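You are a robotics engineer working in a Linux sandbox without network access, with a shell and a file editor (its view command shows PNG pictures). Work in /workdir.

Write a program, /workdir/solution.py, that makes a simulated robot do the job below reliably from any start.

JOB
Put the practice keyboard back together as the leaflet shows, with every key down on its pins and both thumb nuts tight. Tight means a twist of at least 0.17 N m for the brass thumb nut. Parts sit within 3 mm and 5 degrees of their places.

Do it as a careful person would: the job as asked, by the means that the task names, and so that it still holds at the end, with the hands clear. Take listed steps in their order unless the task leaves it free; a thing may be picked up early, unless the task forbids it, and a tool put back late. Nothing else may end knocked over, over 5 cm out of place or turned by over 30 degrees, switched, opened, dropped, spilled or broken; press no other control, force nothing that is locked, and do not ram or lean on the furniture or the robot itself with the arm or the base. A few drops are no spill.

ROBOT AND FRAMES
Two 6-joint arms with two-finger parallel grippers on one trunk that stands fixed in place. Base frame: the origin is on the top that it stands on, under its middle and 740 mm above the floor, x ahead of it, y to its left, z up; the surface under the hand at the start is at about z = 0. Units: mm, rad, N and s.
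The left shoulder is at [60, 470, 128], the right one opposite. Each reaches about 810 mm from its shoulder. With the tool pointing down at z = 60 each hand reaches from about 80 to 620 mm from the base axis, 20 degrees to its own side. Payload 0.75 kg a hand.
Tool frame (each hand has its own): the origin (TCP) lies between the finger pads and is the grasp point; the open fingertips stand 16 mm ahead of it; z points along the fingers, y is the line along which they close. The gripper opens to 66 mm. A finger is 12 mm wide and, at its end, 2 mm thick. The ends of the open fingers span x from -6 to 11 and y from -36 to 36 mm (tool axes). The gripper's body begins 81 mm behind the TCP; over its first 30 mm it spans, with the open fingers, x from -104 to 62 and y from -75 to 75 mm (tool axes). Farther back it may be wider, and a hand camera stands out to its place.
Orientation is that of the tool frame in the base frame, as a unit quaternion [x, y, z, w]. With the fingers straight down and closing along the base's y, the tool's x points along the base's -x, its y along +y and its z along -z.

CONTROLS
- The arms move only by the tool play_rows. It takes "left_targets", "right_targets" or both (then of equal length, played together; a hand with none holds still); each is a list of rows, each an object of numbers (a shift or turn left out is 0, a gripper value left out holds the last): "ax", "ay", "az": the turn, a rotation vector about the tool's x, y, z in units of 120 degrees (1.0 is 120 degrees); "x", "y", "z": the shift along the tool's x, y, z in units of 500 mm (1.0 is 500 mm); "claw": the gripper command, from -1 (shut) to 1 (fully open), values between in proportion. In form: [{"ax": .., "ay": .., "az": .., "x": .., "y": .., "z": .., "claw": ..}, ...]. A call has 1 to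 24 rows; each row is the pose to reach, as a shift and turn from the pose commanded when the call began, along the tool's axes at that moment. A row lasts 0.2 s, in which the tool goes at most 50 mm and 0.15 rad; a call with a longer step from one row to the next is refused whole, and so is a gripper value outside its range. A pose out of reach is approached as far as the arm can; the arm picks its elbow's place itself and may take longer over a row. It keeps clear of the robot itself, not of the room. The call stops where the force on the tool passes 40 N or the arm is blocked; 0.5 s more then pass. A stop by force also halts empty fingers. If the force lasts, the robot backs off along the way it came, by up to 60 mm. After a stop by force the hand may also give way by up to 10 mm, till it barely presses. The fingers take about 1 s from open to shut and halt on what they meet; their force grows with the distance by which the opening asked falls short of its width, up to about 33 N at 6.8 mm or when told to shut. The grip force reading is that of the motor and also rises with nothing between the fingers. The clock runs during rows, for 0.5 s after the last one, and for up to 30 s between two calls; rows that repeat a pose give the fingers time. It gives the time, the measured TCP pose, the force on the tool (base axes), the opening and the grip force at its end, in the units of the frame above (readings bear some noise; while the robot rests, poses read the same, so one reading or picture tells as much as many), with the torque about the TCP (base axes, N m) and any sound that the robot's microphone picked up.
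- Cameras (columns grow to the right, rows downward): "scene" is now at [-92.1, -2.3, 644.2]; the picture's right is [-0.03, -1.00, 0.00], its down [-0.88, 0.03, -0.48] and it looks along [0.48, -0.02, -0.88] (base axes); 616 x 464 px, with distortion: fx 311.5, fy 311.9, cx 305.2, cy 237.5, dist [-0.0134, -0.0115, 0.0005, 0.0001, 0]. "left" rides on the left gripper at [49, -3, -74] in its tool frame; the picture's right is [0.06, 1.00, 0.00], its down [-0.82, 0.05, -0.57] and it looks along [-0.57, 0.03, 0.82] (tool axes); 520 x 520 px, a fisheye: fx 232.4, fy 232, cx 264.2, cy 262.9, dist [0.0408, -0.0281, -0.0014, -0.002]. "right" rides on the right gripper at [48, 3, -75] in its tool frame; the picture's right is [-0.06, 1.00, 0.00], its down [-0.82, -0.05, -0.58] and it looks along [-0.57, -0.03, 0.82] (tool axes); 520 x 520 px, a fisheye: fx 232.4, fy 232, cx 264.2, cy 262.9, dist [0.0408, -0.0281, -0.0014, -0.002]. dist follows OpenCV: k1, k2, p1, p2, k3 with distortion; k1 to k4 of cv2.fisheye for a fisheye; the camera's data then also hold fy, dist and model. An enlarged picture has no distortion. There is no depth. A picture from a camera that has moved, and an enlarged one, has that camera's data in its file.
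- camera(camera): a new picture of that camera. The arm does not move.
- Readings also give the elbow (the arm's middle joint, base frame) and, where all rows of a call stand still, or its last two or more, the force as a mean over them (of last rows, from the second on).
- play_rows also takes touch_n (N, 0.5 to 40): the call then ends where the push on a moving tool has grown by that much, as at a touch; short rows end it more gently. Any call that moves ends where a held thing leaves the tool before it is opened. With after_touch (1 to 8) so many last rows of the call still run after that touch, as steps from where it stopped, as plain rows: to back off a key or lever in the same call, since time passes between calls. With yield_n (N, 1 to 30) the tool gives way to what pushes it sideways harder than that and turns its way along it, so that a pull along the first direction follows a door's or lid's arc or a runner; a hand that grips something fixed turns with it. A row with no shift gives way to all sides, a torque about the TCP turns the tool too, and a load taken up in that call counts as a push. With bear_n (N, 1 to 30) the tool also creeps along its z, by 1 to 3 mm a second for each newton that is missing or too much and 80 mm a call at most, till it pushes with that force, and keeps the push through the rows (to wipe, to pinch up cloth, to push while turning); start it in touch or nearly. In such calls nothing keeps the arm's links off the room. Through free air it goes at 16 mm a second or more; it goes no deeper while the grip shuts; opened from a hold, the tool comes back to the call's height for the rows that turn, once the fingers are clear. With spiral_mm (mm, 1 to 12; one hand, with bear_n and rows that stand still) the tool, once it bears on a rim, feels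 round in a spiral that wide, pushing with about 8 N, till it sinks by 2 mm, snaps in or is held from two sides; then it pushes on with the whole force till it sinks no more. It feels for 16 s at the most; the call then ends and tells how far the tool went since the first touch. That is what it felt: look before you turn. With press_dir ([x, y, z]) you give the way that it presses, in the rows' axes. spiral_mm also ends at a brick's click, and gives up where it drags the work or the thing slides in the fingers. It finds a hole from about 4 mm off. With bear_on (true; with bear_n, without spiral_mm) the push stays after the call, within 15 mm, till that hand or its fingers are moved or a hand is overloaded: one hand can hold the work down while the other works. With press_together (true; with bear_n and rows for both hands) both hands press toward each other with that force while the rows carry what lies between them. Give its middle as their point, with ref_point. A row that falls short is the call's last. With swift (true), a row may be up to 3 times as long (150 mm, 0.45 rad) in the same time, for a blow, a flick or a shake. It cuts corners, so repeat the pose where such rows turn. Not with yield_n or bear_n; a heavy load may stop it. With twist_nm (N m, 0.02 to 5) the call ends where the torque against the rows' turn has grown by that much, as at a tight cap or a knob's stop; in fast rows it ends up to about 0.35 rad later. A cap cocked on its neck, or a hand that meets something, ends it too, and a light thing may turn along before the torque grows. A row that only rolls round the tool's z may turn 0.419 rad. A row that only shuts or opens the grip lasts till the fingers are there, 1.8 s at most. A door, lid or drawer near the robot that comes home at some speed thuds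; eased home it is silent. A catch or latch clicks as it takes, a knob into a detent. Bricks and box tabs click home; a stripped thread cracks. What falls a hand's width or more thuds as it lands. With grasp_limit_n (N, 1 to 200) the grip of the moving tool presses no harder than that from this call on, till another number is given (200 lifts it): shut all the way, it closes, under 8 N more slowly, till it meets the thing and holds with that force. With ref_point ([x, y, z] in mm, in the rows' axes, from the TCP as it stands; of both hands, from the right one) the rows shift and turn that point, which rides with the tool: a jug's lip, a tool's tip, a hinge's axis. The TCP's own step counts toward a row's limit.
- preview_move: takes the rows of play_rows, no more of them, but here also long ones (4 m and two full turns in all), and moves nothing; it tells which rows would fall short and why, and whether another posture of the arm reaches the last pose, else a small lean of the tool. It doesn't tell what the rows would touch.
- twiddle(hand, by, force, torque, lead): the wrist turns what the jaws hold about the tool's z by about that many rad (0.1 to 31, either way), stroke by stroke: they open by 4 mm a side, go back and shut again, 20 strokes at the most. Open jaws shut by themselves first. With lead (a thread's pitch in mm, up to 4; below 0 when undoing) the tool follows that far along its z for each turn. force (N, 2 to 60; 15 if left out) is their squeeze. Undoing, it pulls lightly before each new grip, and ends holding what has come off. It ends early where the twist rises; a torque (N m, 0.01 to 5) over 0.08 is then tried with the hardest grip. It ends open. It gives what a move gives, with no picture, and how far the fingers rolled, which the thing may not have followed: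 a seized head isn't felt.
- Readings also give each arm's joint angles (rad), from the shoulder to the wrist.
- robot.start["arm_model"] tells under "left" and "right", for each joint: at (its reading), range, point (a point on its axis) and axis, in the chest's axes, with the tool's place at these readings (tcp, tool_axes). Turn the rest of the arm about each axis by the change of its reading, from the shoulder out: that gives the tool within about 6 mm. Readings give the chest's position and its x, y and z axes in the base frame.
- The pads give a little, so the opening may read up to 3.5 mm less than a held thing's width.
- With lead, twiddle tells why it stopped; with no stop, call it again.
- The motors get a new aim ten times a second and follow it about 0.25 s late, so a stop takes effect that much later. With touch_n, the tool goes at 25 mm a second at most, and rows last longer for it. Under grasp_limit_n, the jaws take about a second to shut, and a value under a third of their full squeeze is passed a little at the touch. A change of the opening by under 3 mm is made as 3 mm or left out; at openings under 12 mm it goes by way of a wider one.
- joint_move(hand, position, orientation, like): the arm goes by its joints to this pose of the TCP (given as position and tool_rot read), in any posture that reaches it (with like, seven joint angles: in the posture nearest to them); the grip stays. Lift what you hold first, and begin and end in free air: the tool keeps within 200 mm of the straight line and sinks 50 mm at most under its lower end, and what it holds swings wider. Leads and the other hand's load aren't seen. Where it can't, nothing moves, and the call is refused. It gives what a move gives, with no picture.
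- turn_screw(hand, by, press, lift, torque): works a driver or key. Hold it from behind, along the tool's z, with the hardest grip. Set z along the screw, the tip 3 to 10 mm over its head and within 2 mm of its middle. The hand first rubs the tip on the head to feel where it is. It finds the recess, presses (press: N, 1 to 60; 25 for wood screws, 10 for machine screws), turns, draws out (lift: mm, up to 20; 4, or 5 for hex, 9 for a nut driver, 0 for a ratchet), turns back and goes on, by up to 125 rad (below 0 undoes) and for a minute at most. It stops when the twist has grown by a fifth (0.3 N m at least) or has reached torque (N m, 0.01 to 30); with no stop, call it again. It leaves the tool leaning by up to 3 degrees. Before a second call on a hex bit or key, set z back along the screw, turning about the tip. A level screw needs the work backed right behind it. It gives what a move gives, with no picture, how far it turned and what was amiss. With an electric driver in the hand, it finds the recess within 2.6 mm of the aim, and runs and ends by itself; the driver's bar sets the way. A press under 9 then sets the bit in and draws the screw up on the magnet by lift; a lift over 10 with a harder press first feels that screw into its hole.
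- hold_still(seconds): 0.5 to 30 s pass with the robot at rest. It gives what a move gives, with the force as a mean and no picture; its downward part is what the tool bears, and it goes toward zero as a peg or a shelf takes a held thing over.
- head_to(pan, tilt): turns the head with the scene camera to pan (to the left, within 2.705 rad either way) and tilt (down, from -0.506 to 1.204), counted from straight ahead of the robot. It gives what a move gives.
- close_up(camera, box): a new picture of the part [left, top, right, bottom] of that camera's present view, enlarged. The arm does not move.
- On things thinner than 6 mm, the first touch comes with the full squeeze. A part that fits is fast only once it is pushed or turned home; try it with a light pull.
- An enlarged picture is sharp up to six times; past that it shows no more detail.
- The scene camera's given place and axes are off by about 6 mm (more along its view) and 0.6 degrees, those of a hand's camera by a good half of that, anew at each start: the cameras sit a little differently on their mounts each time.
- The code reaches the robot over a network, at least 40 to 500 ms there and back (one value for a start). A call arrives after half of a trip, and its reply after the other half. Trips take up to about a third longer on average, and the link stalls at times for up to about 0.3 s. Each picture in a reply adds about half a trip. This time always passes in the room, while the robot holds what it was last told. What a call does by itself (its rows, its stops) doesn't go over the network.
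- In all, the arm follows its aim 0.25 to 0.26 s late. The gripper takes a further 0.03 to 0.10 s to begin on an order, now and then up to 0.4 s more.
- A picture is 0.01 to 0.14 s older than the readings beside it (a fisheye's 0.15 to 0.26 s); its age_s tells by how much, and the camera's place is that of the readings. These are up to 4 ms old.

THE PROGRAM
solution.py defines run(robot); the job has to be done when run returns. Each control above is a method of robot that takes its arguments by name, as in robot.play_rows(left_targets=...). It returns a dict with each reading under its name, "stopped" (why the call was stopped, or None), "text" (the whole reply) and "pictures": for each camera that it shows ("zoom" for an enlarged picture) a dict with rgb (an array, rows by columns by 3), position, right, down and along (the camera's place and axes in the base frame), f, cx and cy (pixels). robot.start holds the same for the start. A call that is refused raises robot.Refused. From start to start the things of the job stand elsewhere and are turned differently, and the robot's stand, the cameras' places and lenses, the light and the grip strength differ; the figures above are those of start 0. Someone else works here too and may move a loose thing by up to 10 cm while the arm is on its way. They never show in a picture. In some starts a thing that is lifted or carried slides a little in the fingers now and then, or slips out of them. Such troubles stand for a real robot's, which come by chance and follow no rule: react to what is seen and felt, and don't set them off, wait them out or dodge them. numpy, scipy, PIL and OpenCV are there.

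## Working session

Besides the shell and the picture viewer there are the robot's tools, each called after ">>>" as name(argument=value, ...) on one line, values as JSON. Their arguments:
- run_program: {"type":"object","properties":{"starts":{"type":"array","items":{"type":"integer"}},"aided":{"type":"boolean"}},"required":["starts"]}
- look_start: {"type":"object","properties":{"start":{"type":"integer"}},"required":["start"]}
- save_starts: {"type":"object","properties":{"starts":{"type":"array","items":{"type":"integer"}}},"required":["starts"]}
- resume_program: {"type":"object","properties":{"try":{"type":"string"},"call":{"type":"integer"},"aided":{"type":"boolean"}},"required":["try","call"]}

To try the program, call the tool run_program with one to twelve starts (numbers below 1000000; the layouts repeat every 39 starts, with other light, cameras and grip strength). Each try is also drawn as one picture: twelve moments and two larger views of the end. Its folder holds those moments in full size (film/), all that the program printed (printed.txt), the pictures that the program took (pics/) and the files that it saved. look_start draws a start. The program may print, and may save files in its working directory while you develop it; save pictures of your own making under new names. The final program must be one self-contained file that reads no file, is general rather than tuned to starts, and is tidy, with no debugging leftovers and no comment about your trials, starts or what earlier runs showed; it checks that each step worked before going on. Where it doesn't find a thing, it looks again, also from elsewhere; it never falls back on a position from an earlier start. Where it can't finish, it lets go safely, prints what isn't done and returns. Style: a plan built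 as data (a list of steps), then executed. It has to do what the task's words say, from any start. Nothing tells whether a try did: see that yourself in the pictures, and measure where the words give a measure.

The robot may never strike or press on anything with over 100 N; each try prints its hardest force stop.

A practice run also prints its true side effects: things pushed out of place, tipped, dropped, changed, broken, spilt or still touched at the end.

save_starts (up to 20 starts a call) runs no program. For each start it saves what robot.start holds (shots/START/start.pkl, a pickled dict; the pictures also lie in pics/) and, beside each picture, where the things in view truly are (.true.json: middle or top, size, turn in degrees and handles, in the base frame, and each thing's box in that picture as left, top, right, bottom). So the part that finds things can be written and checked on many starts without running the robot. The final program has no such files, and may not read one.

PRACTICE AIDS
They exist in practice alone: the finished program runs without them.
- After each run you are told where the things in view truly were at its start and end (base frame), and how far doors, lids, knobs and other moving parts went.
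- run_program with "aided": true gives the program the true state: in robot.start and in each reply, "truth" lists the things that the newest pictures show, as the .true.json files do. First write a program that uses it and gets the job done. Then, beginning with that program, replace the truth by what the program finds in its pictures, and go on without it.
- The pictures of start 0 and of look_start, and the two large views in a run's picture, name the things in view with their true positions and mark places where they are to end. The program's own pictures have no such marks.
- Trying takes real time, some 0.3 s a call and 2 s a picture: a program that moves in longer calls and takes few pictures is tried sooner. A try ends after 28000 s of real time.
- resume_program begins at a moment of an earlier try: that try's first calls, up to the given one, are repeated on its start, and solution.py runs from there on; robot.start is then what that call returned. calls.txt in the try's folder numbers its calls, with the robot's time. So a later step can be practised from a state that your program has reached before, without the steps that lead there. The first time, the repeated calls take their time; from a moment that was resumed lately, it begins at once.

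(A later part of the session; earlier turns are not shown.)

```bash
cd /workdir && cat src/g_arm.py src/jl_nut.py
```

```text
# ----------------------------------------------------------------- the arms

ERROR_SPREAD = np.r_[[0.04] * 6, 8, 8, spread(3.5, 0.4)]
# For each joint: how far it trails its command and how much that scatters, in rad, and its stiffness in N mm per rad.
FRICTION = np.array([5.8, 12.5, 8.8, 2.2, 2.5, 5.0]) / 1000
SCATTER = np.array([1.5, 2.2, 4.0, 2.0, 4.0, 2.8]) / 1000
STIFFNESS = np.array([150, 150, 90, 30, 30, 10]) * 1000.0


class Trouble(Exception):
    """Something went otherwise than planned; the step may be tried again."""


class Arm:
    """One arm: its readings, their calibrated errors, and moves that allow for the friction in its joints.

    q are the joint angles as read and aim those last commanded.  lag holds, for each joint, its offset from its
    command and its friction, as learned from the last moves.  Poses are true ones, in the bench's world.
    """

    def __init__(self, robot, side):
        self.robot, self.side, self.chain = robot, side, Chain(robot.start, side)
        self._read(robot.start)
        self.mount = inv(self.chain.pose(self.q)) @ View(robot.start['pictures'][side]).T
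        self.errors, self.sightings = np.zeros(len(ERROR_SPREAD)), []
        self.lag = np.c_[np.zeros(6), FRICTION]
        self.lag_doubt = np.array([np.diag([0.004, 0.2 * f]) ** 2 for f in FRICTION])
        self.aim = self._command(self.q)

    def _read(self, reply):
        self.q, self.gap = self.chain.angles(reply), reply[self.side + '_finger_gap']
        self.reply = reply

    def _sag(self, q):
        """How far the joints hang below their command."""
        points = self.chain.forward(q)[1]
        return np.array([0, np.hypot(*(points[3] - points[1])[:2]) / 24000, np.hypot(*(points[3] - points[2])[:2]) / 30000, 0, 0, 0])

    def pose(self, q=None, errors=None):
        errors = self.errors if errors is None else errors
        return shifted(self.chain.pose((self.q if q is None else q) + errors[:6]), np.r_[errors[6:8], 0])

    def eye(self, q=None, errors=None):
        """The pose of the hand's camera."""
        errors = self.errors if errors is None else errors
        return self.pose(q, errors) @ nudged(self.mount, errors[8:], self.mount[:3, 3])

    def solve(self, T):
        """The readings at which the tool has this pose, or None beyond reach."""
        q = None if T is None else self.chain.solve(shifted(T, -np.r_[self.errors[6:8], 0]))
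        return None if q is None else (q - self.errors[:6] + np.pi) % (2 * np.pi) - np.pi

    def room(self, T):
        return self.chain.room(self.solve(T))

    def pointing(self, point, distance, tilt, roll, swing=0):
        """The pose that points at a point from a distance, with the roll joint at this angle; None beyond reach.

        The tool leans by tilt degrees toward the shoulder, or toward a bearing that is swing degrees from it.
        """
        R = turn(Z, heading(self.chain.shoulder - point) + swing) @ turn(Y, tilt) @ DOWN
        q = self.solve(backed(pose(point, R), distance))
        return None if q is None else self.pose(np.r_[q[:5], roll])

    def learn(self, eye, pivot):
        """Improves the errors of the joints, the base and the camera's mount with the camera's true pose just now."""
        self.sightings.append((self.q, eye, pivot))

        def misses(x):
            steps = [step_between(self.eye(q, x * ERROR_SPREAD), T, point) for q, T, point in self.sightings]
            return np.r_[(steps / spread(0.3, 0.12)).ravel(), x]

        result = least_squares(misses, self.errors / ERROR_SPREAD, loss='soft_l1', f_scale=2.0)
        self.errors = result.x * ERROR_SPREAD
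        log('learn', self.side, 'rms %.2f' % np.sqrt(np.mean(result.fun ** 2)), self.errors[:6] * 1000, self.errors[6:11], np.degrees(self.errors[11:]))  # dbg

    def _run(self, rows, **options):
        """Plays rows and tells why they were stopped, if they were; the robot then holds the pose that it reads."""
        self._read(self.robot.play_rows(**{self.side + '_targets': rows}, **options))
        if self.reply['stopped']:
            log('STOP', self.side, self.reply['stopped'], [l for l in self.reply['text'].split('\n') if not l.startswith(('left', 'right', 'chest', 'head'))], self.reply[self.side + '_ft_force'], self.gap)  # dbg
            self.aim, self.lag[:, 0] = self.q - 0.2 * self._sag(self.q), 0
            self.lag_doubt += np.diag([0.005, 0]) ** 2
        return self.reply['stopped']

    def _command(self, q):
        return q - self._sag(q) - self.lag[:, 0]

    def play(self, aims):
        """Plays these joint commands, with as many rows between them as their distance needs."""
        path = [self.aim]
        for aim in aims:
            start, count = path[-1], 0
            while True:
                count += 1
                steps = np.linspace(start, aim, count + 1)
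                poses = [self.chain.pose(q) for q in steps]
                if all(np.all(np.array(apart(a, b)) < (40, 8)) for a, b in zip(poses, poses[1:])):
                    break
                count += count // 3
            path += list(steps[1:])
        for done in range(1, len(path), 24):
            origin, rows = inv(self.chain.pose(self.aim)), []
            for aim in path[done:done + 24]:
                D = origin @ self.chain.pose(aim)
                values = np.r_[D[:3, 3] / 500, turn_vector(D[:3, :3]) / np.radians(120)]
                rows.append(dict(zip(('x', 'y', 'z', 'ax', 'ay', 'az'), values.tolist())))
            if why := self._run(rows):
                raise Trouble(f'the {self.side} arm was stopped: {why}')
            self.aim = aim

    def follow(self, path):
        """Goes roughly through these joint angles."""
        self.play([self._command(q) for q in (*path, path[-1])])
        self.lag_doubt += np.diag([0.003, 0.0005]) ** 2

    def reach(self, T):
        q = self.solve(T)
        if self.chain.room(q) < 0:
            raise Trouble(f'a pose is out of the reach of the {self.side} arm')
        return q

    def glide(self, T, press=None):
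        """Goes to T in a straight line; each joint that has to move first takes up its friction.

        Where the tool may be in touch, press is the force in N with which it is to bear down.
        """
        start = self.pose()
        shares = np.linspace(0, 1, int(apart(start, T)[0] / 6) + 3)
        path = [self.q] + [self.reach(blend(start, T, share)) for share in (*shares[1:], 1)]
        way = np.sign(path[-1] - self.q) * (np.abs(path[-1] - self.q) > SCATTER / 2)
        lead = way * self.lag[:, 1] - (press or 0) * self.chain.jacobian(self.q)[1][2] / STIFFNESS
        self.play([self._command(q) + lead for q in path])
        if press is None:
            self._note_lag(way, np.clip(self.q - path[-1], -3 * SCATTER, 3 * SCATTER))
        log('  glide', self.side, press, step_between(T, self.pose()) * [1, 1, 1, 57.3, 57.3, 57.3], ((self.q - path[-1]) * 1000).round(), 'F', self.reply[self.side + '_ft_force'])  # dbg

    def _note_lag(self, way, miss):
        """A Kalman update of each joint's offset and friction, from how far it missed its goal when going this way."""
        effect = np.c_[np.abs(way), -way]
        shared = np.einsum('jab,jb->ja', self.lag_doubt, effect)
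        gain = shared / (np.sum(shared * effect, 1) + SCATTER ** 2)[:, None]
        self.lag += gain * miss[:, None]
        self.lag_doubt += np.diag([0.0005, 0.0001]) ** 2 - gain[:, :, None] * shared[:, None, :]

    def bear_down(self, force):
        """Stays where it is, and bears down with this force in N."""
        self.play([self._command(self.q) - force * self.chain.jacobian(self.q)[1][2] / STIFFNESS])

    @property
    def rolled(self):
        """How far the tool is told to turn about its z, the way that tightens a nut."""
        return -self.chain.sign * self.aim[5]

    @property
    def twist(self):
        return self.reply[self.side + '_wrist_torque'][2]

    def roll(self, by, step, **options):
        """Turns the tool about its z in rows of up to this step; tells whether it was stopped on the way."""
        count = int(abs(by) / step) + 1
        for done in range(0, count, 24):
            angles = by / count * np.arange(1, min(24, count - done) + 1)
            if self._run([{'az': angle / np.radians(120)} for angle in angles.tolist()], **options):
                return True
            self.aim = self.aim - self.chain.sign * angles[-1] * np.eye(6)[5]
        return False

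    def grip(self, gap):
        """Opens the fingers to this gap, or shuts them with all their force."""
        claw = float(np.clip(2 * gap / OPEN - 1, -1, 1))
        self._run([{'claw': claw}] * 3)
        log('  grip', self.side, round(gap, 1), self.gap, self.reply[self.side + '_grasp_force'], self.reply['stopped'])  # dbg


# --------------------------------------------------------------- tightening

# Half a stroke in rad and the thread's pitch in mm; the twist in N m that a nut gets, and the least that will do
# where the fingers slide round it under that; the force in N with which the other hand holds the frame down.
STROKE, LEAD, FULL_TWIST, ENOUGH_TWIST, HOLD_DOWN = 2.7, 1.0, 0.28, 0.22, 7.0


def hold_frame(bench, arm):
    """Sets a hand's fingertips on the cheek at its side, so that the frame neither slides nor turns along."""

    def tool(above):
        spot = apply(bench.frame, (CHEEK_X, SIDE_Y * arm.chain.sign, BASE_TOP + CHEEK.bounds[1, 2] + above))
        return arm.pointing(spot, TIP[2] + 1.5, 22, arm.chain.sign * STROKE)

    bench.travel(arm, tool(40))
    bench.sight_frame(bench.look(arm))
    arm.grip(0)
    for above in (22, 12, 5):
        arm.glide(tool(above))
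    arm.glide(tool(0), press=HOLD_DOWN)
    if apart(arm.pose(), tool(0))[0] > 6:
        raise Trouble(f'the {arm.side} hand missed the cheek')


class Screwing:
    """Runs a nut down its stud, stroke by stroke; its height counts from the rail."""

    def __init__(self, bench, place):
        self.bench, self.place, self.nut = bench, place, bench.seated(place)
        self.arm = bench.arms[int(place.pose[1, 3] < 0)]
        self.idle_twists, self.wanted = [0.06], FULL_TWIST

    @property
    def height(self):
        return self.nut.at[2, 3] - self.place.pose[2, 3] + THREAD

    def tool(self, above=0.0):
        """The tool's pose over the nut at the start of a stroke, as upright as the arm's reach allows."""
        head = apply(self.nut.T, NUT_HEAD) + above * Z
        for tilt in np.arange(0, 20, 0.5):
            T = self.arm.pointing(head, TIP[2] - 2, tilt, self.arm.chain.sign * STROKE)
            if self.arm.room(T) > 0.3:
                return T
        raise Trouble(f'the {self.place.name} is out of reach')

    def look(self):
        view = self.bench.look(self.arm)
        self.bench.sight_frame(view, without=self.nut)
        if self.bench.sight([view] + self.bench.glance(self.nut), self.nut, spread((0.7, 0.7, 1.5), 0.5)) < 0.3:
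            raise Trouble(f'the {self.place.name} is not made out on its stud')
        self.nut.at = shifted(self.place.pose, (self.height - THREAD) * Z)
        log(' NUT %.2f' % self.height, step_between(self.tool(), self.arm.pose()) * [1, 1, 1, 57.3, 57.3, 57.3], self.bench.frame[:3, 3])  # dbg

    def come_down(self):
        self.bench.travel(self.arm, self.tool(45))
        self.arm.grip(NUT_WIDTH + 14)
        self.arm.glide(self.tool(30))
        self.look()
        self.arm.glide(self.tool(18))
        self.arm.glide(self.tool(9))

    def grip(self):
        """Takes the nut lightly, with the fingers at its head and the hand on its axis."""
        for _ in range(3):
            off = apply(inv(self.arm.pose()), self.tool()[:3, 3])
            if np.all(np.abs(off) < (1.2, 2.0, 2.5)):
                break
            if off[2] < 4:
                self.arm.glide(self.tool(5))
            self.arm.glide(self.tool())
        self.arm.grip(NUT_WIDTH - 3.5)
        self.arm.bear_down(3 if self.height > THREAD - 1.2 else 0)

    def release(self):
        self.arm.bear_down(0)
        self.arm.grip(NUT_WIDTH + 11)

    def pull_up(self):
        """Turns on in small steps with the hardest grip, as long as the nut resists; tells whether it got tight."""
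        self.arm.grip(0)
        twists, friction = [0.0], np.median(self.idle_twists)
        while self.arm.rolled < STROKE + 0.25 and len(twists) < 18:
            self.arm.roll(0.02, 0.03)
            twists.append(self.arm.twist - friction)
            log('  pull %.3f %.2f' % (self.arm.rolled, twists[-1]), self.arm.gap)  # dbg
            if sum(twists[-3:]) / 3 > self.wanted:
                return True
            if len(twists) > 4 and np.mean(twists[-2:]) < 0.08:
                break
        if max(twists) > ENOUGH_TWIST:
            self.wanted = max(self.wanted - 0.02, ENOUGH_TWIST)
        return False

    def run_down(self):
        """Strokes, slowly when the nut may come to sit, till it is tight."""
        least = self.height
        for _ in range(16):
            self.grip()
            stopped = self.arm.roll(STROKE - self.arm.rolled, 0.4 if least > 2.2 else 0.12, twist_nm=0.12)
            log('  stroke', stopped, '%.2f' % self.arm.rolled, self.arm.twist, self.arm.gap, self.arm.reply[self.arm.side + '_grasp_force'], self.arm.reply[self.arm.side + '_ft_force'])  # dbg
            log('  helper', self.bench.other(self.arm).pose()[:3, 3], self.arm.reply[self.bench.other(self.arm).side + '_position'], self.arm.reply[self.bench.other(self.arm).side + '_ft_force'])  # dbg
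            tight = (stopped or self.arm.twist > 0.17) and self.pull_up()
            run = LEAD * (self.arm.rolled + STROKE) / (2 * np.pi)
            if tight and self.height - run > 2.5:
                self.arm.roll(-STROKE - self.arm.rolled, 0.2)
                tight, run = False, 0.0
            self.release()
            self.nut.at = shifted(self.nut.at, -min(run, self.height) * Z)
            if tight:
                return
            self.arm.roll(-STROKE - self.arm.rolled, 0.4)
            self.idle_twists.append(-self.arm.twist)
            self.look()
            least = min(least - run, self.height)
        raise Trouble(f"the {self.place.name} doesn't get tight")


def tighten(bench, place):
    work = Screwing(bench, place)
    helper = bench.other(work.arm)
    hold_frame(bench, helper)
    work.come_down()
    work.run_down()
    work.arm.grip(OPEN)
    work.arm.glide(shifted(backed(work.arm.pose(), 25), 8 * unit(work.arm.chain.shoulder - work.nut.middle)))
    helper.glide(shifted(helper.pose(), 35 * Z))
    helper.grip(OPEN)
    work.look()
    if work.height > 2:
        raise Trouble(f'the {place.name} is not down on the rail')
```

```bash
cd /workdir && cat src/h_bench.py src/k_plan.py
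```

```text
# ---------------------------------------------------------------- the bench

TRAVEL_HEIGHT = 120.0
GAZES = (dict(pan=0, tilt=0.98), dict(pan=0.12, tilt=0.9), dict(pan=-0.12, tilt=1.05))
MAT_AT, LEAFLET_AT = pose((-65, 0, 0)), pose((128, 0, 0))


class Part:
    """A part and what is known of it: it lies somewhere, is in a hand, or sits in the frame.

    at is its pose in the world, in its holder's tool frame or, once it has a place, in the key frame.
    """

    def __init__(self, bench, kind):
        self.bench, self.kind = bench, kind
        self.at = self.holder = self.place = None
        self.width, self.losses, self.last_seen, self.doubted = 0.0, 0, None, False

    def _base(self):
        return self.holder.pose() if self.holder else self.bench.frame if self.place else np.eye(4)

    @property
    def T(self):
        return self._base() @ self.at

    @property
    def body(self):
        return self.kind.shape, self.T

    @property
    def middle(self):
        return apply(self.T, self.kind.shape.middle)

    def put(self, T, holder=None, place=None):
        self.holder, self.place = holder, place
        self.at = None if T is None else inv(self._base()) @ T

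    def move(self, motion):
        self.put(motion @ self.T, self.holder, self.place)

    def lose(self):
        self.last_seen, self.losses = self.middle, self.losses + 1
        self.put(None)


class Bench:
    """The robot's picture of the table, with the ways to look at it and to move about over it."""

    def __init__(self, robot):
        self.robot = robot
        self.arms = [Arm(robot, side) for side in ('left', 'right')]
        self.parts = [Part(self, place.kind) for place in PLACES]
        self.frame, self.head, self.scene_error = None, None, np.eye(4)
        self.fixtures, self.gazes = [(STAND, np.eye(4))], list(GAZES)

    def other(self, arm):
        return self.arms[arm is self.arms[0]]

    def held_by(self, arm):
        return next((part for part in self.parts if part.holder is arm), None)

    def seated(self, place):
        return next((part for part in self.parts if part.place is place), None)

    def missing(self, kind=None):
        return [part for part in self.parts if part.at is None and kind in (None, part.kind)]

    def keyboard(self, without=None):
        """The frame and the parts that sit in it."""
        if self.frame is None:
            return []
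        return [(FRAME, self.frame)] + [part.body for part in self.parts if part.place and part is not without]

    def surroundings(self, without=None):
        return self.fixtures + [part.body for part in self.parts if part.at is not None and not part.place and part is not without]

    def world(self, without=None):
        return self.keyboard(without) + self.surroundings(without)

    def grippers(self, *arms):
        return [body for arm in arms or self.arms for body in gripper(arm.pose(), arm.gap)]

    # ---- pictures

    def look(self, arm):
        view = View(self.robot.camera(camera=arm.side)['pictures'][arm.side])
        view.T, view.grippers = arm.eye(), self.grippers()
        return view

    def peer(self, point):
        """An empty hand's view of a point, past its fingers and from as nearly straight above as the arm can reach."""
        arm = self.arms[int(point[1] < 0)]
        self.park(self.other(arm))
        beyond = (point + 50 * unit(point - arm.chain.shoulder)) * [1, 1, 0]
        for drawn, tilt in product(np.arange(0, 1, 0.1), (0, 15, 30)):
            T = arm.pointing(beyond * (1 - drawn) + drawn * np.array([300, 150 * arm.chain.sign, 0]), 160, tilt, 0)
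            if arm.room(T) > 0.1 and clearance(apply(T, gripper_skin(OPEN)), self.world()) > 20:
                break
        self.travel(arm, T)
        arm.grip(OPEN)
        return self.look(arm)

    def overview(self):
        """The work area as the head camera sees it, enlarged, with the hands out of the way."""
        for arm in self.arms:
            self.park(arm)
        self.robot.head_to(**self.gazes[0])
        self.head = whole = View(self.robot.camera(camera='scene')['pictures']['scene'])
        outline = whole.project([(x, y, 0) for x in WORK_AREA[0] for y in (*WORK_AREA[1], 0)])
        low, high = np.maximum(outline.min(0), 0), np.minimum(outline.max(0), whole.size)
        size = (high - low) / [3, 2]
        boxes = [np.r_[np.maximum(low + size * cell - 8, 0), np.minimum(low + size * np.add(cell, 1) + 8, whole.size)]
                 for cell in np.ndindex(3, 2)]
        view = mosaic([self.robot.close_up(camera='scene', box=box.tolist())['pictures']['zoom'] for box in boxes])
        view.T, view.grippers = self.scene_error @ view.T, self.grippers()
        return view

    def _register(self, view, doubt, without):
        """The motion that lays the keyboard on a picture of it, or None if it isn't made out there."""
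        pivot, keyboard = apply(self.frame, FRAME.middle), self.keyboard(without)
        rest = self.surroundings() + ([without.body] if without and without.place else [])
        rough = best_fit([view], keyboard, rest, doubt, pivot, 0.5, 4)
        if rough.score < 0.3:
            log('register failed %.2f' % rough.score)  # dbg
            keep('frame', view, self.world())  # dbg
            return None
        frame, *seated = ((shape, rough.motion @ T) for shape, T in keyboard)
        fine = fit([view], [frame], seated + rest, spread(0.7, 0.3), pivot, searches=0, reaches=(3, 2, 2))
        log('  frame %.2f %.2f' % (rough.score, fine.score), fine.count, step_between(np.eye(4), fine.motion @ rough.motion, pivot) * [1, 1, 1, 57.3, 57.3, 57.3])  # dbg
        return fine.motion @ rough.motion

    def sight_frame(self, view, without=None):
        """Measures the frame's pose anew from a picture."""
        for doubt in (spread(1.5, 0.4), spread((5, 5, 2), (0.5, 0.5, 1.5))):
            if (motion := self._register(view, doubt, without)) is not None:
                self.frame = motion @ self.frame
                return
        raise Trouble('the frame is not where it was')

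    def find_frame(self, view):
        """Finds the frame again, in ever wider rings round where it was."""
        pivot, rest = apply(self.frame, FRAME.middle), self.surroundings()
        for count in range(60):
            start = pose(16 * np.sqrt(count) * turn(Z, 137.5 * count)[0])
            result = fit([view], [(shape, start @ T) for shape, T in self.keyboard()], rest, spread((8, 8, 1), (0.2, 0.2, 3)),
                         apply(start, pivot), searches=3, limit=400)
            if result.score > 0.4:
                self.frame = result.motion @ start @ self.frame
                return self.sight_frame(view)
        raise Trouble('the frame was not found again')

    def glance(self, without=None):
        """A list with the head camera's enlarged view of the keyboard, set right by the frame; empty if that fails."""
        outline = self.head.project(apply(self.frame, np.vstack([FRAME.corners, FRAME.corners + 25 * Z])))
        box = np.r_[np.maximum(outline.min(0) - 3, 0), np.minimum(outline.max(0) + 3, self.head.size)]
        view = View(self.robot.close_up(camera='scene', box=box.tolist())['pictures']['zoom'])
        view.T, view.grippers = self.scene_error @ view.T, self.grippers()
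        motion = self._register(view, spread(1.5, 0.4), without)
        if motion is None:
            return []
        view.T = inv(motion) @ view.T
        return [view]

    def sight(self, views, part, doubt, tries=3):
        """Measures a part's pose anew from pictures; gives the share of its edges that were found."""
        result = best_fit(views, [part.body], self.world(part), doubt, part.middle, 0.55, tries)
        log('  sight', part.kind.name, '%.2f' % result.score, result.count, step_between(np.eye(4), result.motion, part.middle) * [1, 1, 1, 57.3, 57.3, 57.3])  # dbg
        if result.score > 0.33:
            part.move(result.motion)
        for view in views:  # dbg
            keep('sight', view, [part.body] + self.world(part))  # dbg
        return result.score

    # ---- moving about

    def skin(self, arm):
        """Points all over a hand and what it holds, in its tool frame."""
        part = self.held_by(arm)
        return np.vstack([gripper_skin(arm.gap)] + ([apply(part.at, part.kind.skin)] if part else []))

    def _raised(self, arm, q, height):
        """Joint angles like q, with the hand and its load at least this high, drawn in as far as that needs."""
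        T = arm.pose(q)
        T = shifted(T, max(0, height - apply(T, self.skin(arm))[:, 2].min()) * Z)
        inward = unit((arm.chain.shoulder - T[:3, 3]) * [1, 1, 0])
        for drawn in range(0, 200, 10):
            raised = arm.solve(shifted(T, drawn * inward))
            if raised is not None and raised[2] > min(q[2], arm.chain.crook + 0.35):
                raised[[3, 5]] += 2 * np.pi * np.rint((q - raised)[[3, 5]] / (2 * np.pi))
                return np.clip(raised, *(arm.chain.range + [0.05, -0.05]).T)
        return q

    def _margin(self, arm, path, skin, bodies):
        """The least clearance along a path, beyond what is wanted there; less is wanted close to its ends."""
        poses = [arm.pose(q) for a, b in zip(path, path[1:]) for q in np.linspace(a, b, int(np.abs(b - a).max() / 0.07) + 4)]
        found = np.array([clearance(apply(T, skin), bodies) for T in poses])
        ends = [found[end] - 2 + 0.15 * np.array([np.sum(apart(T, poses[end])) for T in poses]) for end in (0, -1)]
        return np.min(found - np.minimum(np.minimum(*ends), 18))

    def travel(self, arm, T):
        """Takes a hand to about this pose by a way that keeps it and its load clear of everything."""
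        goal = arm.reach(T)
        skin, bodies = self.skin(arm), self.world(self.held_by(arm)) + self.grippers(self.other(arm))
        paths = [[]] if np.all(np.array(apart(arm.pose(), T)) < (90, 40)) and np.abs(goal - arm.q).max() < 1 else []
        aside = arm.solve(pose((260, 330 * arm.chain.sign, 260), DOWN))
        for height in TRAVEL_HEIGHT + np.array([0, 50, 110]):
            out, back = self._raised(arm, arm.q, height), self._raised(arm, goal, height)
            paths += [[out, back], [out, np.r_[aside[:5], out[5]], np.r_[aside[:5], back[5]], back]]
        best = -np.inf, None
        for via in paths:
            best = max(best, (self._margin(arm, [arm.q, *via, goal], skin, bodies), via), key=first)
            if best[0] >= 0:
                break
        log('  travel', arm.side, T[:3, 3].round(), 'via', len(best[1]), 'margin %.1f' % best[0], 'q', goal)  # dbg
        arm.follow([*best[1], goal])

    def park(self, arm):
        T = pose((280, 470 * arm.chain.sign, 280), DOWN)
        if apart(arm.pose(), T)[0] > 40:
            self.travel(arm, T)


# ----------------------------------------------------------------- the plan

Step = namedtuple('Step', 'what action arguments')

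PLAN = [Step('finding the frame and the parts', survey, ()),
        *(Step(f'calibrating the {side} arm', calibrate, (side,)) for side in ('left', 'right')),
        Step('looking for parts that were not seen', look_for, ()),
        *(Step(f'seating the {place.name}', fit_part, (place,)) for place in PLACES),
        *(Step(f'tightening the {place.name}', tighten, (place,)) for place in NUT_PLACES)]
ATTEMPTS = 8


def worked(what, action, *arguments):
    """Runs an action, and tells whether it went well; if not, it prints why."""
    try:
        action(*arguments)
    except Exception as trouble:
        print(f'{what}: {trouble}')
        log('TROUBLE', what, repr(trouble), '' if isinstance(trouble, Trouble) else traceback.format_exc())  # dbg
        return False
    return True


def carry_out(bench, step):
    for attempt in range(ATTEMPTS):
        dump(bench, step)  # dbg
        log('==', step.what, 't', max(arm.reply['t'] for arm in bench.arms), 'call', bench.robot.n)  # dbg
        if worked(step.what, step.action, bench, *step.arguments):
            return True
        worked('looking again', recover, bench, attempt % 2 == 1)
    return False


def clear_hands(bench):
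    for part in bench.parts:
        if part.holder:
            set_down(bench, part)
    for arm in bench.arms:
        bench.park(arm)


def run(robot):
    robot = Counted(robot)  # dbg
    bench = Bench(robot) if not RESUME else resumed(robot)  # dbg
    bench = Bench(robot)  # fin
    for index, step in enumerate(PLAN):
        if skip(bench, step):  # dbg
            continue  # dbg
        if not carry_out(bench, step):
            print('Not done:', '; '.join(left.what for left in PLAN[index:]))
            break
    else:
        print('The keyboard is together and both thumb nuts are tight.')
    any(worked('clearing the hands', clear_hands, bench) for _ in range(3))
```

```bash
cd /workdir && cat src/j_skills.py src/jk_seat.py
```

```text
# ------------------------------------------------------------------- skills

IN_HAND = spread(1.5, 1.5)
# Views of the frame for calibrating an arm: bearing from the frame's middle, counted from the shoulder's; the tool's
# tilt and its roll joint in degrees; its distance in mm.
CALIBRATION_VIEWS = ((0, 40, 20, 230), (35, 35, -50, 190), (-35, 30, -120, 170), (0, 20, -60, 140), (-30, 45, 60, 170),
                     (20, 30, 130, 150), (0, 60, 0, 330), (45, 50, 70, 260), (-20, 40, -140, 130), (10, 35, 150, 200))
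LOOKOUTS = [np.array([x, y, 0.0]) for x in (400, 170) for y in (280, -280, 0)]


def survey(bench):
    """Finds the frame, the mat and the parts, and corrects the head camera's pose by the first two."""
    view = bench.overview()
    given = view.T
    T, merit = Finder(view, bench.fixtures).find(KEY_FRAME, UPRIGHT, 8)
    if merit < 0.15:
        raise Trouble('the frame was not found')
    frame = pose(T[:3, 3] * [1, 1, 0], turn(Z, heading(T[:3, 0])))
    view.T = frame @ inv(T) @ view.T
    mat, leaflet, pivot = frame @ MAT_AT, (LEAFLET, frame @ LEAFLET_AT), frame[:3, 3]
    result = best_fit([view], [(FRAME, frame)], [(MAT, mat), leaflet], spread(4, 0.5), pivot, 0.55, 4)
    if result.score < 0.35:
        raise Trouble('the frame was not made out clearly')
    view.T = inv(result.motion) @ view.T
    mat = best_fit([view], [(MAT, mat)], [(FRAME, frame)], spread((5, 5, 0.1), (0.02, 0.02, 1)), pivot, 0.5, 4).motion @ mat
    view.T = inv(fit([view], [(FRAME, frame), (MAT, mat)], [leaflet], spread(3, 0.3), pivot).motion) @ view.T
    bench.frame, bench.scene_error = frame, view.T @ inv(given)
    bench.fixtures += [(MAT, mat), (TRAY, mat), leaflet]
    log('frame', frame[:3, 3], heading(frame[:3, 0]), merit, result.score)  # dbg
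    search(bench, view, bench.parts)


def search(bench, view, parts):
    """Looks for these parts in a view: for those that lie upright, then any way up or, if lost, however they fell."""
    finder = Finder(view, bench.world())
    for thorough, part in product((False, True), parts):
        if part.at is None:
            lies = (FALLEN if part.losses else FLAT) if thorough else UPRIGHT
            T, merit = finder.find(part.kind, lies, 12 if thorough else 7, part.last_seen)
            if merit > (0.2 if thorough else 0.5):
                part.put(T)
                part.doubted = thorough or part.losses > 0
                finder.learn(*part.body)
                log('found', part.kind.name, '%.2f' % merit, part.middle.round(), T[2, :3])  # dbg
    keep('search', view, bench.world())  # dbg


def look_for(bench, kind=None):
    """Searches for missing parts with the head camera and with the hands'; with these first if a part is lost again."""
    missing = bench.missing(kind)
    spots = [part.last_seen for part in missing if part.losses] + LOOKOUTS
    looks = [partial(bench.peer, spot) for spot in spots]
    looks.insert(len(looks) if any(part.losses > 1 for part in missing) else 0, bench.overview)
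    for look in looks:
        if bench.missing(kind):
            search(bench, look(), missing)


def calibrate(bench, side):
    """Shows an arm's camera the frame from all round, and learns from that where the arm truly is."""
    arm = next(arm for arm in bench.arms if arm.side == side)
    middle = apply(bench.frame, FRAME.middle)
    for swing, tilt, roll, distance in CALIBRATION_VIEWS:
        T = arm.pointing(middle, distance, tilt, np.radians(roll), swing * arm.chain.sign)
        if strain(arm, [T]) == np.inf or clearance(apply(T, gripper_skin(OPEN + 30)) - 20 * Z, bench.world()) < 20:
            continue
        bench.travel(arm, T)
        view = bench.look(arm)
        doubt = spread(*((12, 2.5), (5, 1.2), (3, 0.7))[min(len(arm.sightings), 2)])
        known = [body for body in bench.world() if body[0].owner is not None]
        rough = best_fit([view], known, [], doubt, apply(view.T, 100 * Z), 0.35, 10)
        view.T = inv(rough.motion) @ view.T
        frame, *rest = bench.world()
        fine = best_fit([view], [frame], rest, spread(1.5, 0.5), middle, 0.5, 2)
        view.T = inv(fine.motion) @ view.T
        log('calib', side, (swing, tilt, roll, distance), '%.2f %.2f' % (rough.score, fine.score), fine.count, step_between(arm.eye(), view.T, middle) * [1, 1, 1, 57.3, 57.3, 57.3])  # dbg
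        keep('calib', view, bench.world())  # dbg
        if fine.score > 0.42:
            arm.learn(view.T, middle)
    if len(arm.sightings) < 4:
        raise Trouble(f'the {side} arm could not be calibrated')
    bench.park(arm)


def approach_gap(bench, part, leg):
    """The widest opening, up to the usual one, with which the fingers pass what lies beside the part."""
    T, bodies = taking_pose(part, leg), bench.world(part)
    gaps = leg.grasp.width + np.array([SPARE_GAP, 13, 9])
    return next((gap for gap in gaps if room_beside(apply(T, gripper_skin(gap)), bodies) > 3), leg.grasp.width + 6)


def reconsider(bench, view, part):
    """Weighs in a close view whether a part doesn't lie otherwise than it seemed: on another face, or end for end."""
    finder = Finder(view, bench.world(part))
    merit = finder.judge(part.kind, part.T, spread(1, 0.7))[1]
    T, rival = finder.find(part.kind, FLAT, 5, part.middle) if merit < SURE else (None, 0.0)
    log('  reconsider', part.kind.name, '%.2f %.2f' % (merit, rival), T is not None and T[2, :3])  # dbg
    if rival > max(1.2 * merit, 0.3):
        part.put(T)


def take(bench, part, leg):
    """Looks closely at a part and grips it; gives up early if it isn't where the leg was planned for."""
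    arm, giver, planned = leg.arm, part.holder, part.T
    bench.travel(arm, backed(taking_pose(part, leg), 65))
    arm.grip(leg.grasp.width + 35)
    view = bench.look(arm)
    if bench.sight([view], part, spread(4, 2) if giver else spread((4, 4, 1.5), (1, 1, 2)), 4) < 0.4:
        if giver:
            raise Trouble(f'the {part.kind.name} is not seen in the other hand')
        return part.lose()
    if not giver:
        if part.doubted:
            reconsider(bench, view, part)
        if np.any(np.array(apart(planned, part.T)) > (12, 8)):
            return
    arm.grip(approach_gap(bench, part, leg))
    for distance in (35, 24):
        arm.glide(backed(taking_pose(part, leg), distance))
    if bench.sight([bench.look(arm)], part, spread(1.5, 1)) < 0.35:
        arm.glide(backed(arm.pose(), 45))
        return
    for distance in (16, 4):
        arm.glide(backed(taking_pose(part, leg), distance))
    arm.glide(taking_pose(part, leg), press=0)
    arm.grip(0)
    if not -4.5 < arm.gap - leg.grasp.width < 2:
        arm.grip(approach_gap(bench, part, leg))
        arm.glide(backed(arm.pose(), 45))
        if not giver:
            part.lose()
        raise Trouble(f'the fingers missed the {part.kind.name}')
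    part.put(arm.pose() @ inv(leg.grasp.tool), arm)
    part.width = leg.grasp.width
    if giver:
        giver.grip(giver.gap + SPARE_GAP)
        giver.glide(backed(giver.pose(), 50))
        bench.park(giver)
    else:
        arm.glide(shifted(arm.pose(), 42 * Z))
    check_hold(bench, part, [bench.look(arm)])


def slipped(bench, part):
    """Whether a held part has left the fingers; it is then looked for in the place that it was over, or anywhere."""
    if part.holder.gap > part.width - 4.5:
        return False
    for place in PLACES:
        seat = bench.frame @ place.pose
        over = np.linalg.norm((apply(seat, place.kind.shape.middle) - part.middle)[:2]) < 6
        if over and place.kind is part.kind and not bench.seated(place):
            part.put(seat, place=place)
            return True
    part.lose()
    return True


def seen_in_hand(bench, part, views):
    """Measures how a part lies in the hand, where it may have slid or swung; tells whether it was made out."""
    before, best = part.at, (0.36, None)
    if bench.sight(views, part, IN_HAND) > 0.4:
        return True
    for swing, slide in product((0, 12, -12, 25, -25, 45, -45), (0, 9, -9)):
        part.at = nudged(before, np.r_[slide * X, np.radians(swing) * Y], TIP - 5 * Z)
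        score = bench.sight(views, part, spread((4, 1.5, 4), (2, 6, 2)), 2) - 0.002 * (abs(swing) + abs(slide))
        best = max(best, (score, part.at), key=first)
        if score > 0.55:
            break
    part.at = before if best[1] is None else best[1]
    return best[1] is not None


def check_hold(bench, part, views):
    if slipped(bench, part):
        raise Trouble(f'the {part.kind.name} slipped out of the hand')
    if not seen_in_hand(bench, part, views):
        raise Trouble(f'the {part.kind.name} is not made out in the hand')


def set_down(bench, part):
    """Lays a held part on the freest spot of the mat, and lets go of it."""
    arm, kind, bodies = part.holder, part.kind, bench.world(part)
    faces = [face @ alike[:3, :3] for face, alike in product(ANY_FACE, kind.alike)]
    rest = min(faces, key=lambda R: R[2] @ part.at[2, :3])
    skin = np.vstack([gripper_skin(part.width + SPARE_GAP), apply(part.at, kind.skin)])
    others, options = [body for body in bodies if body[0] is not MAT], []
    for x, y, yaw in product(range(-190, 60, 30), range(150, 390, 20), range(0, 360, 45)):
        R = turn(Z, yaw) @ rest
        spot = apply(bench.frame, (x, y * arm.chain.sign, MAT_TOP - (kind.skin @ R[2]).min()))
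        tool = pose(spot - R @ kind.shape.middle * [1, 1, 0], R) @ inv(part.at)
        if (cost := strain(arm, [tool, shifted(tool, 60 * Z)])) < np.inf:
            options.append((cost - clearance(apply(tool, skin) + 25 * Z, [(shape, shifted(T, 25 * Z)) for shape, T in others]), tool))
    if not options:
        raise Trouble(f"the {kind.name} can't be set down")
    tool = min(options, key=first)[1]
    bench.travel(arm, shifted(tool, 60 * Z))
    for height in (45, 32, 22, 14, 7, 1):
        arm.glide(shifted(tool, height * Z), press=0)
        if arm.pose()[2, 3] > tool[2, 3] + height + 8:
            break
    arm.grip(part.width + SPARE_GAP)
    part.put(tool @ part.at)
    part.doubted = True
    arm.glide(shifted(arm.pose(), 45 * Z))


def make_room(bench, part):
    """Slides a hemmed-in part to and fro under shut fingertips, so that it pushes the loose parts beside it away."""
    points, options = apply(part.T, part.kind.shape.skin(2)), []
    for arm, grasp in product(bench.arms, grasps_of(part.kind)):
        T = part.T @ grasp.tool
        tip = apply(T, TIP)
        if T[2, 2] < -0.8:
            T = shifted(T, (points[np.linalg.norm((points - tip)[:, :2], axis=1) < 7, 2].max(initial=0) - tip[2]) * Z)
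            if room_beside(apply(T, gripper_skin(0)), bench.world(part)) > 1:
                options.append((grasp.cost + strain(arm, [T, shifted(T, 45 * Z)]), arm, T))
    cost, arm, T = min(options, key=first, default=(np.inf, None, None))
    if cost == np.inf:
        return
    across, firm = unit(T[:3, 1] * [1, 1, 0]), bench.keyboard() + bench.fixtures
    slack = min(room_beside(points, firm), 2) - 0.5
    ends = [side * next(s for s in (16, 12, 8, 4, 0) if room_beside(points + side * s * across, firm) > slack) for side in (1, -1)]
    log('  make room', part.kind.name, arm.side, T[:3, 3].round(), ends)  # dbg
    bench.park(bench.other(arm))
    bench.travel(arm, shifted(T, 45 * Z))
    before = part.middle
    bench.sight([bench.look(arm)], part, spread((4, 4, 1.5), (1, 1, 2)))
    T = shifted(T, part.middle - before)
    arm.grip(0)
    for height in (20, 6):
        arm.glide(shifted(T, height * Z))
    for aside in (0, *ends, np.mean(ends)):
        arm.glide(shifted(T, aside * across), press=4)
    arm.glide(shifted(arm.pose(), 45 * Z))
    arm.grip(OPEN)


def fetch(bench, place):
    """Gets a part for this place into a hand that can seat it."""
    for _ in range(10):
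        held = [part for part in bench.parts if part.holder]
        if not held:
            look_for(bench, place.kind)
        loose = [part for part in bench.parts if part.kind is place.kind and part.at is not None and not part.place]
        cost, legs, part = min(((*route(bench, part, place), part) for part in held or loose), key=first, default=(np.inf, [], None))
        log('route', place.name, '%.1f' % cost, [(leg.arm.side, apply(leg.grasp.tool, TIP).round(), leg.grasp.tool[:3, 2].round(1), leg.tilt) for leg in legs])  # dbg
        if held and cost == np.inf:
            set_down(bench, part)
        elif cost == np.inf:
            for part in loose:
                if part.doubted:
                    make_room(bench, part)
                part.lose()
            raise Trouble(f'no {place.kind.name} was found that can be brought to its place')
        elif not held:
            bench.park(bench.other(legs[0].arm))
            take(bench, part, legs[0])
        elif len(legs) > 1:
            bench.travel(part.holder, legs[1].meeting @ inv(part.at))
            take(bench, part, legs[1])
        else:
            return part
    raise Trouble(f'the {place.kind.name} was not got hold of')


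def withdraw(bench):
    """Draws the hands back from whatever they are close to: upward with a part, else with the fingers a little open."""
    for arm in bench.arms:
        part = bench.held_by(arm)
        if part:
            arm.grip(0)
        holds = part and not slipped(bench, part)
        start, others = arm.pose(), bench.world(part) + bench.grippers(bench.other(arm))
        if clearance(apply(start, bench.skin(arm)), others) < 20:
            if not holds and arm.reply[arm.side + '_grasp_force'] > 3:
                arm.grip(arm.gap + RELEASE_GAP + 2)
            ways = [shifted(start, distance * (Z if holds else -start[:3, 2])) for distance in (45, 30, 15)]
            arm.glide(next((T for T in ways if arm.room(T) > 0.03), start))


def recover(bench, afresh):
    """Frees the hands after trouble and looks at everything again; afresh sets down what is held."""
    withdraw(bench)
    if bench.frame is None:
        bench.gazes.append(bench.gazes.pop(0))
        return
    view = bench.overview()
    bench.find_frame(view)
    for part in bench.parts:
        if part.at is not None and not part.place and not part.holder:
            if bench.sight([view], part, spread((2, 2, 1), (1, 1, 1.5))) < 0.3:
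                part.lose()
    search(bench, view, bench.missing())
    for part in bench.parts:
        if part.holder and (afresh or not seen_in_hand(bench, part, [bench.look(part.holder)])):
            set_down(bench, part)


# ------------------------------------------------------------------ seating

# Sideways offsets in mm at which a part that stands on its pins is tried, from the middle outward.
FEELING = [0.45 * np.sqrt(k) * turn(Z, 137.5 * k)[0] for k in range(18)]
SEATED = 3.0


def misses(T, seat, place):
    """How far the points where a part at T meets its guides are from where they are on this seat."""
    guides = apply(inv(seat) @ place.pose, place.guides)
    return apply(T, guides) - apply(seat, guides)


class Seating:
    """The way of a held part down to its seat; heights count from there."""

    def __init__(self, bench, part, place):
        self.bench, self.part, self.place, self.arm = bench, part, place, part.holder
        cost, self.seat = seating(bench, self.arm, part, holding(part), place, {})
        if cost == np.inf:
            raise Trouble(f"the {part.kind.name} can't be seated as it is held")

    def tool(self, height, aside=0):
        return shifted(self.bench.frame @ self.seat, height * Z + aside) @ inv(self.part.at)

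    def misses(self):
        return misses(inv(self.bench.frame) @ self.part.T, self.seat, self.place)

    @property
    def height(self):
        return self.misses()[:, 2].max()

    @property
    def aside(self):
        return np.linalg.norm(self.misses()[:, :2], axis=1).max()

    def look(self):
        view = self.bench.look(self.arm)
        self.bench.sight_frame(view)
        check_hold(self.bench, self.part, [view] + (self.bench.glance() if len(self.part.kind.alike) > 1 else []))
        log(' seen', self.misses().ravel())  # dbg

    def go(self, height, aside=0, press=None):
        self.arm.glide(self.tool(height, aside), press)
        log(' at', '%.1f' % height, self.misses().ravel())  # dbg

    def rock(self, count, height, press):
        """One more push, a little to one side and, for a round part, with a twist."""
        if count and self.part.kind.round:
            self.seat = self.seat @ pose(R=turn(Z, 20 * (-1) ** count))
        self.go(height, FEELING[count], press)

    def line_up(self):
        """Comes down in ever shorter steps till the part is just over its guides."""
        entry, hover = self.place.entry, hover_height(self.place)
        self.bench.travel(self.arm, self.tool(hover + 18))
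        self.look()
        self.go(hover + 10)
        self.go(hover + 4)
        self.look()
        for height in np.arange(hover - 2, entry + 7, -6):
            self.go(height)
        for attempt in range(4):
            if attempt:
                self.go(entry + 11)
                self.go(entry + 7)
            self.go(entry + 4)
            self.go(entry + 2, press=0)
            if self.aside < self.place.play * (1 + 0.25 * attempt) or self.height < entry - 2:
                break

    def enter(self):
        """Gets the part onto its guides, feeling about with a light push if it comes to stand on them."""
        entry = self.place.entry
        self.go(entry - 4.5, press=0)
        for count in range(len(FEELING)):
            if self.height < entry - 2.5 or count % 5 == 1:
                self.look()
            if self.height < entry - 2.5:
                return
            if np.ptp(self.misses()[:, 2]) > 4:
                break
            self.rock(count, min(self.height, entry) - 1.5, self.place.press)
        self.give_up("didn't find its guides")

    def sink(self, to):
        """Goes down along the guides, rocking the part where it sticks."""
        stuck = 0
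        while self.height > to + (2.5 if stuck > 1 else 1.2):
            before = self.height
            self.rock(stuck, max(before - 9, to), self.place.press * min(stuck, 3) / 2)
            stuck += self.height > before - 1
            if stuck > 7:
                self.give_up('stuck on the way down')
        self.look()

    def give_up(self, why):
        self.go(hover_height(self.place) + 8, press=0)
        raise Trouble(f'the {self.part.kind.name} {why}')

    def let_go(self):
        self.arm.grip(self.part.width + RELEASE_GAP)
        self.part.put(self.bench.frame @ self.place.pose, place=self.place)
        self.arm.glide(shifted(self.arm.pose(), 22 * Z))
        self.arm.grip(50)


def inspect(bench, part, view):
    """How far in mm a part that was let go is seen from its place; infinite if it isn't made out there."""
    place = part.place
    bench.sight_frame(view, without=part)
    views = [view] + bench.glance(part)
    for doubt in (spread((0.7, 0.7, 3), (0.7, 1.5, 0.7)), spread((3, 3, 12), (4, 6, 2))):
        part.at = place.pose
        score = bench.sight(views, part, doubt)
        log(' SEATED', place.name, '%.2f' % score, misses(part.at, place.pose, place).ravel())  # dbg
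        if score > 0.38:
            off = misses(part.at, place.pose, place)
            return max(off[:, 2].max(), np.linalg.norm(off[:, :2], axis=1).max())
    return np.inf


def fit_part(bench, place):
    """Seats a part and sees that it sits; one that doesn't is taken up again where the fingers can get at it."""
    part, off = bench.seated(place), np.inf
    if part is None:
        part = fetch(bench, place)
        way = Seating(bench, part, place)
        way.line_up()
        way.enter()
        way.sink(release_height(bench, part, way.tool(0), part.width))
        way.let_go()
        off = inspect(bench, part, bench.look(way.arm))
    if off > SEATED:
        off = inspect(bench, part, bench.peer(part.middle))
    if off == np.inf:
        part.lose()
        raise Trouble(f'the {part.kind.name} is not seen in its place')
    if off > SEATED:
        part.put(part.T)
        if route(bench, part, place)[0] < np.inf:
            raise Trouble(f'the {part.kind.name} is {off:.0f} mm off its place')
        part.put(part.T, place=place)
        print(f'the {place.name} seems to sit {off:.0f} mm off, and is out of reach there')
    else:
        part.at = place.pose
```

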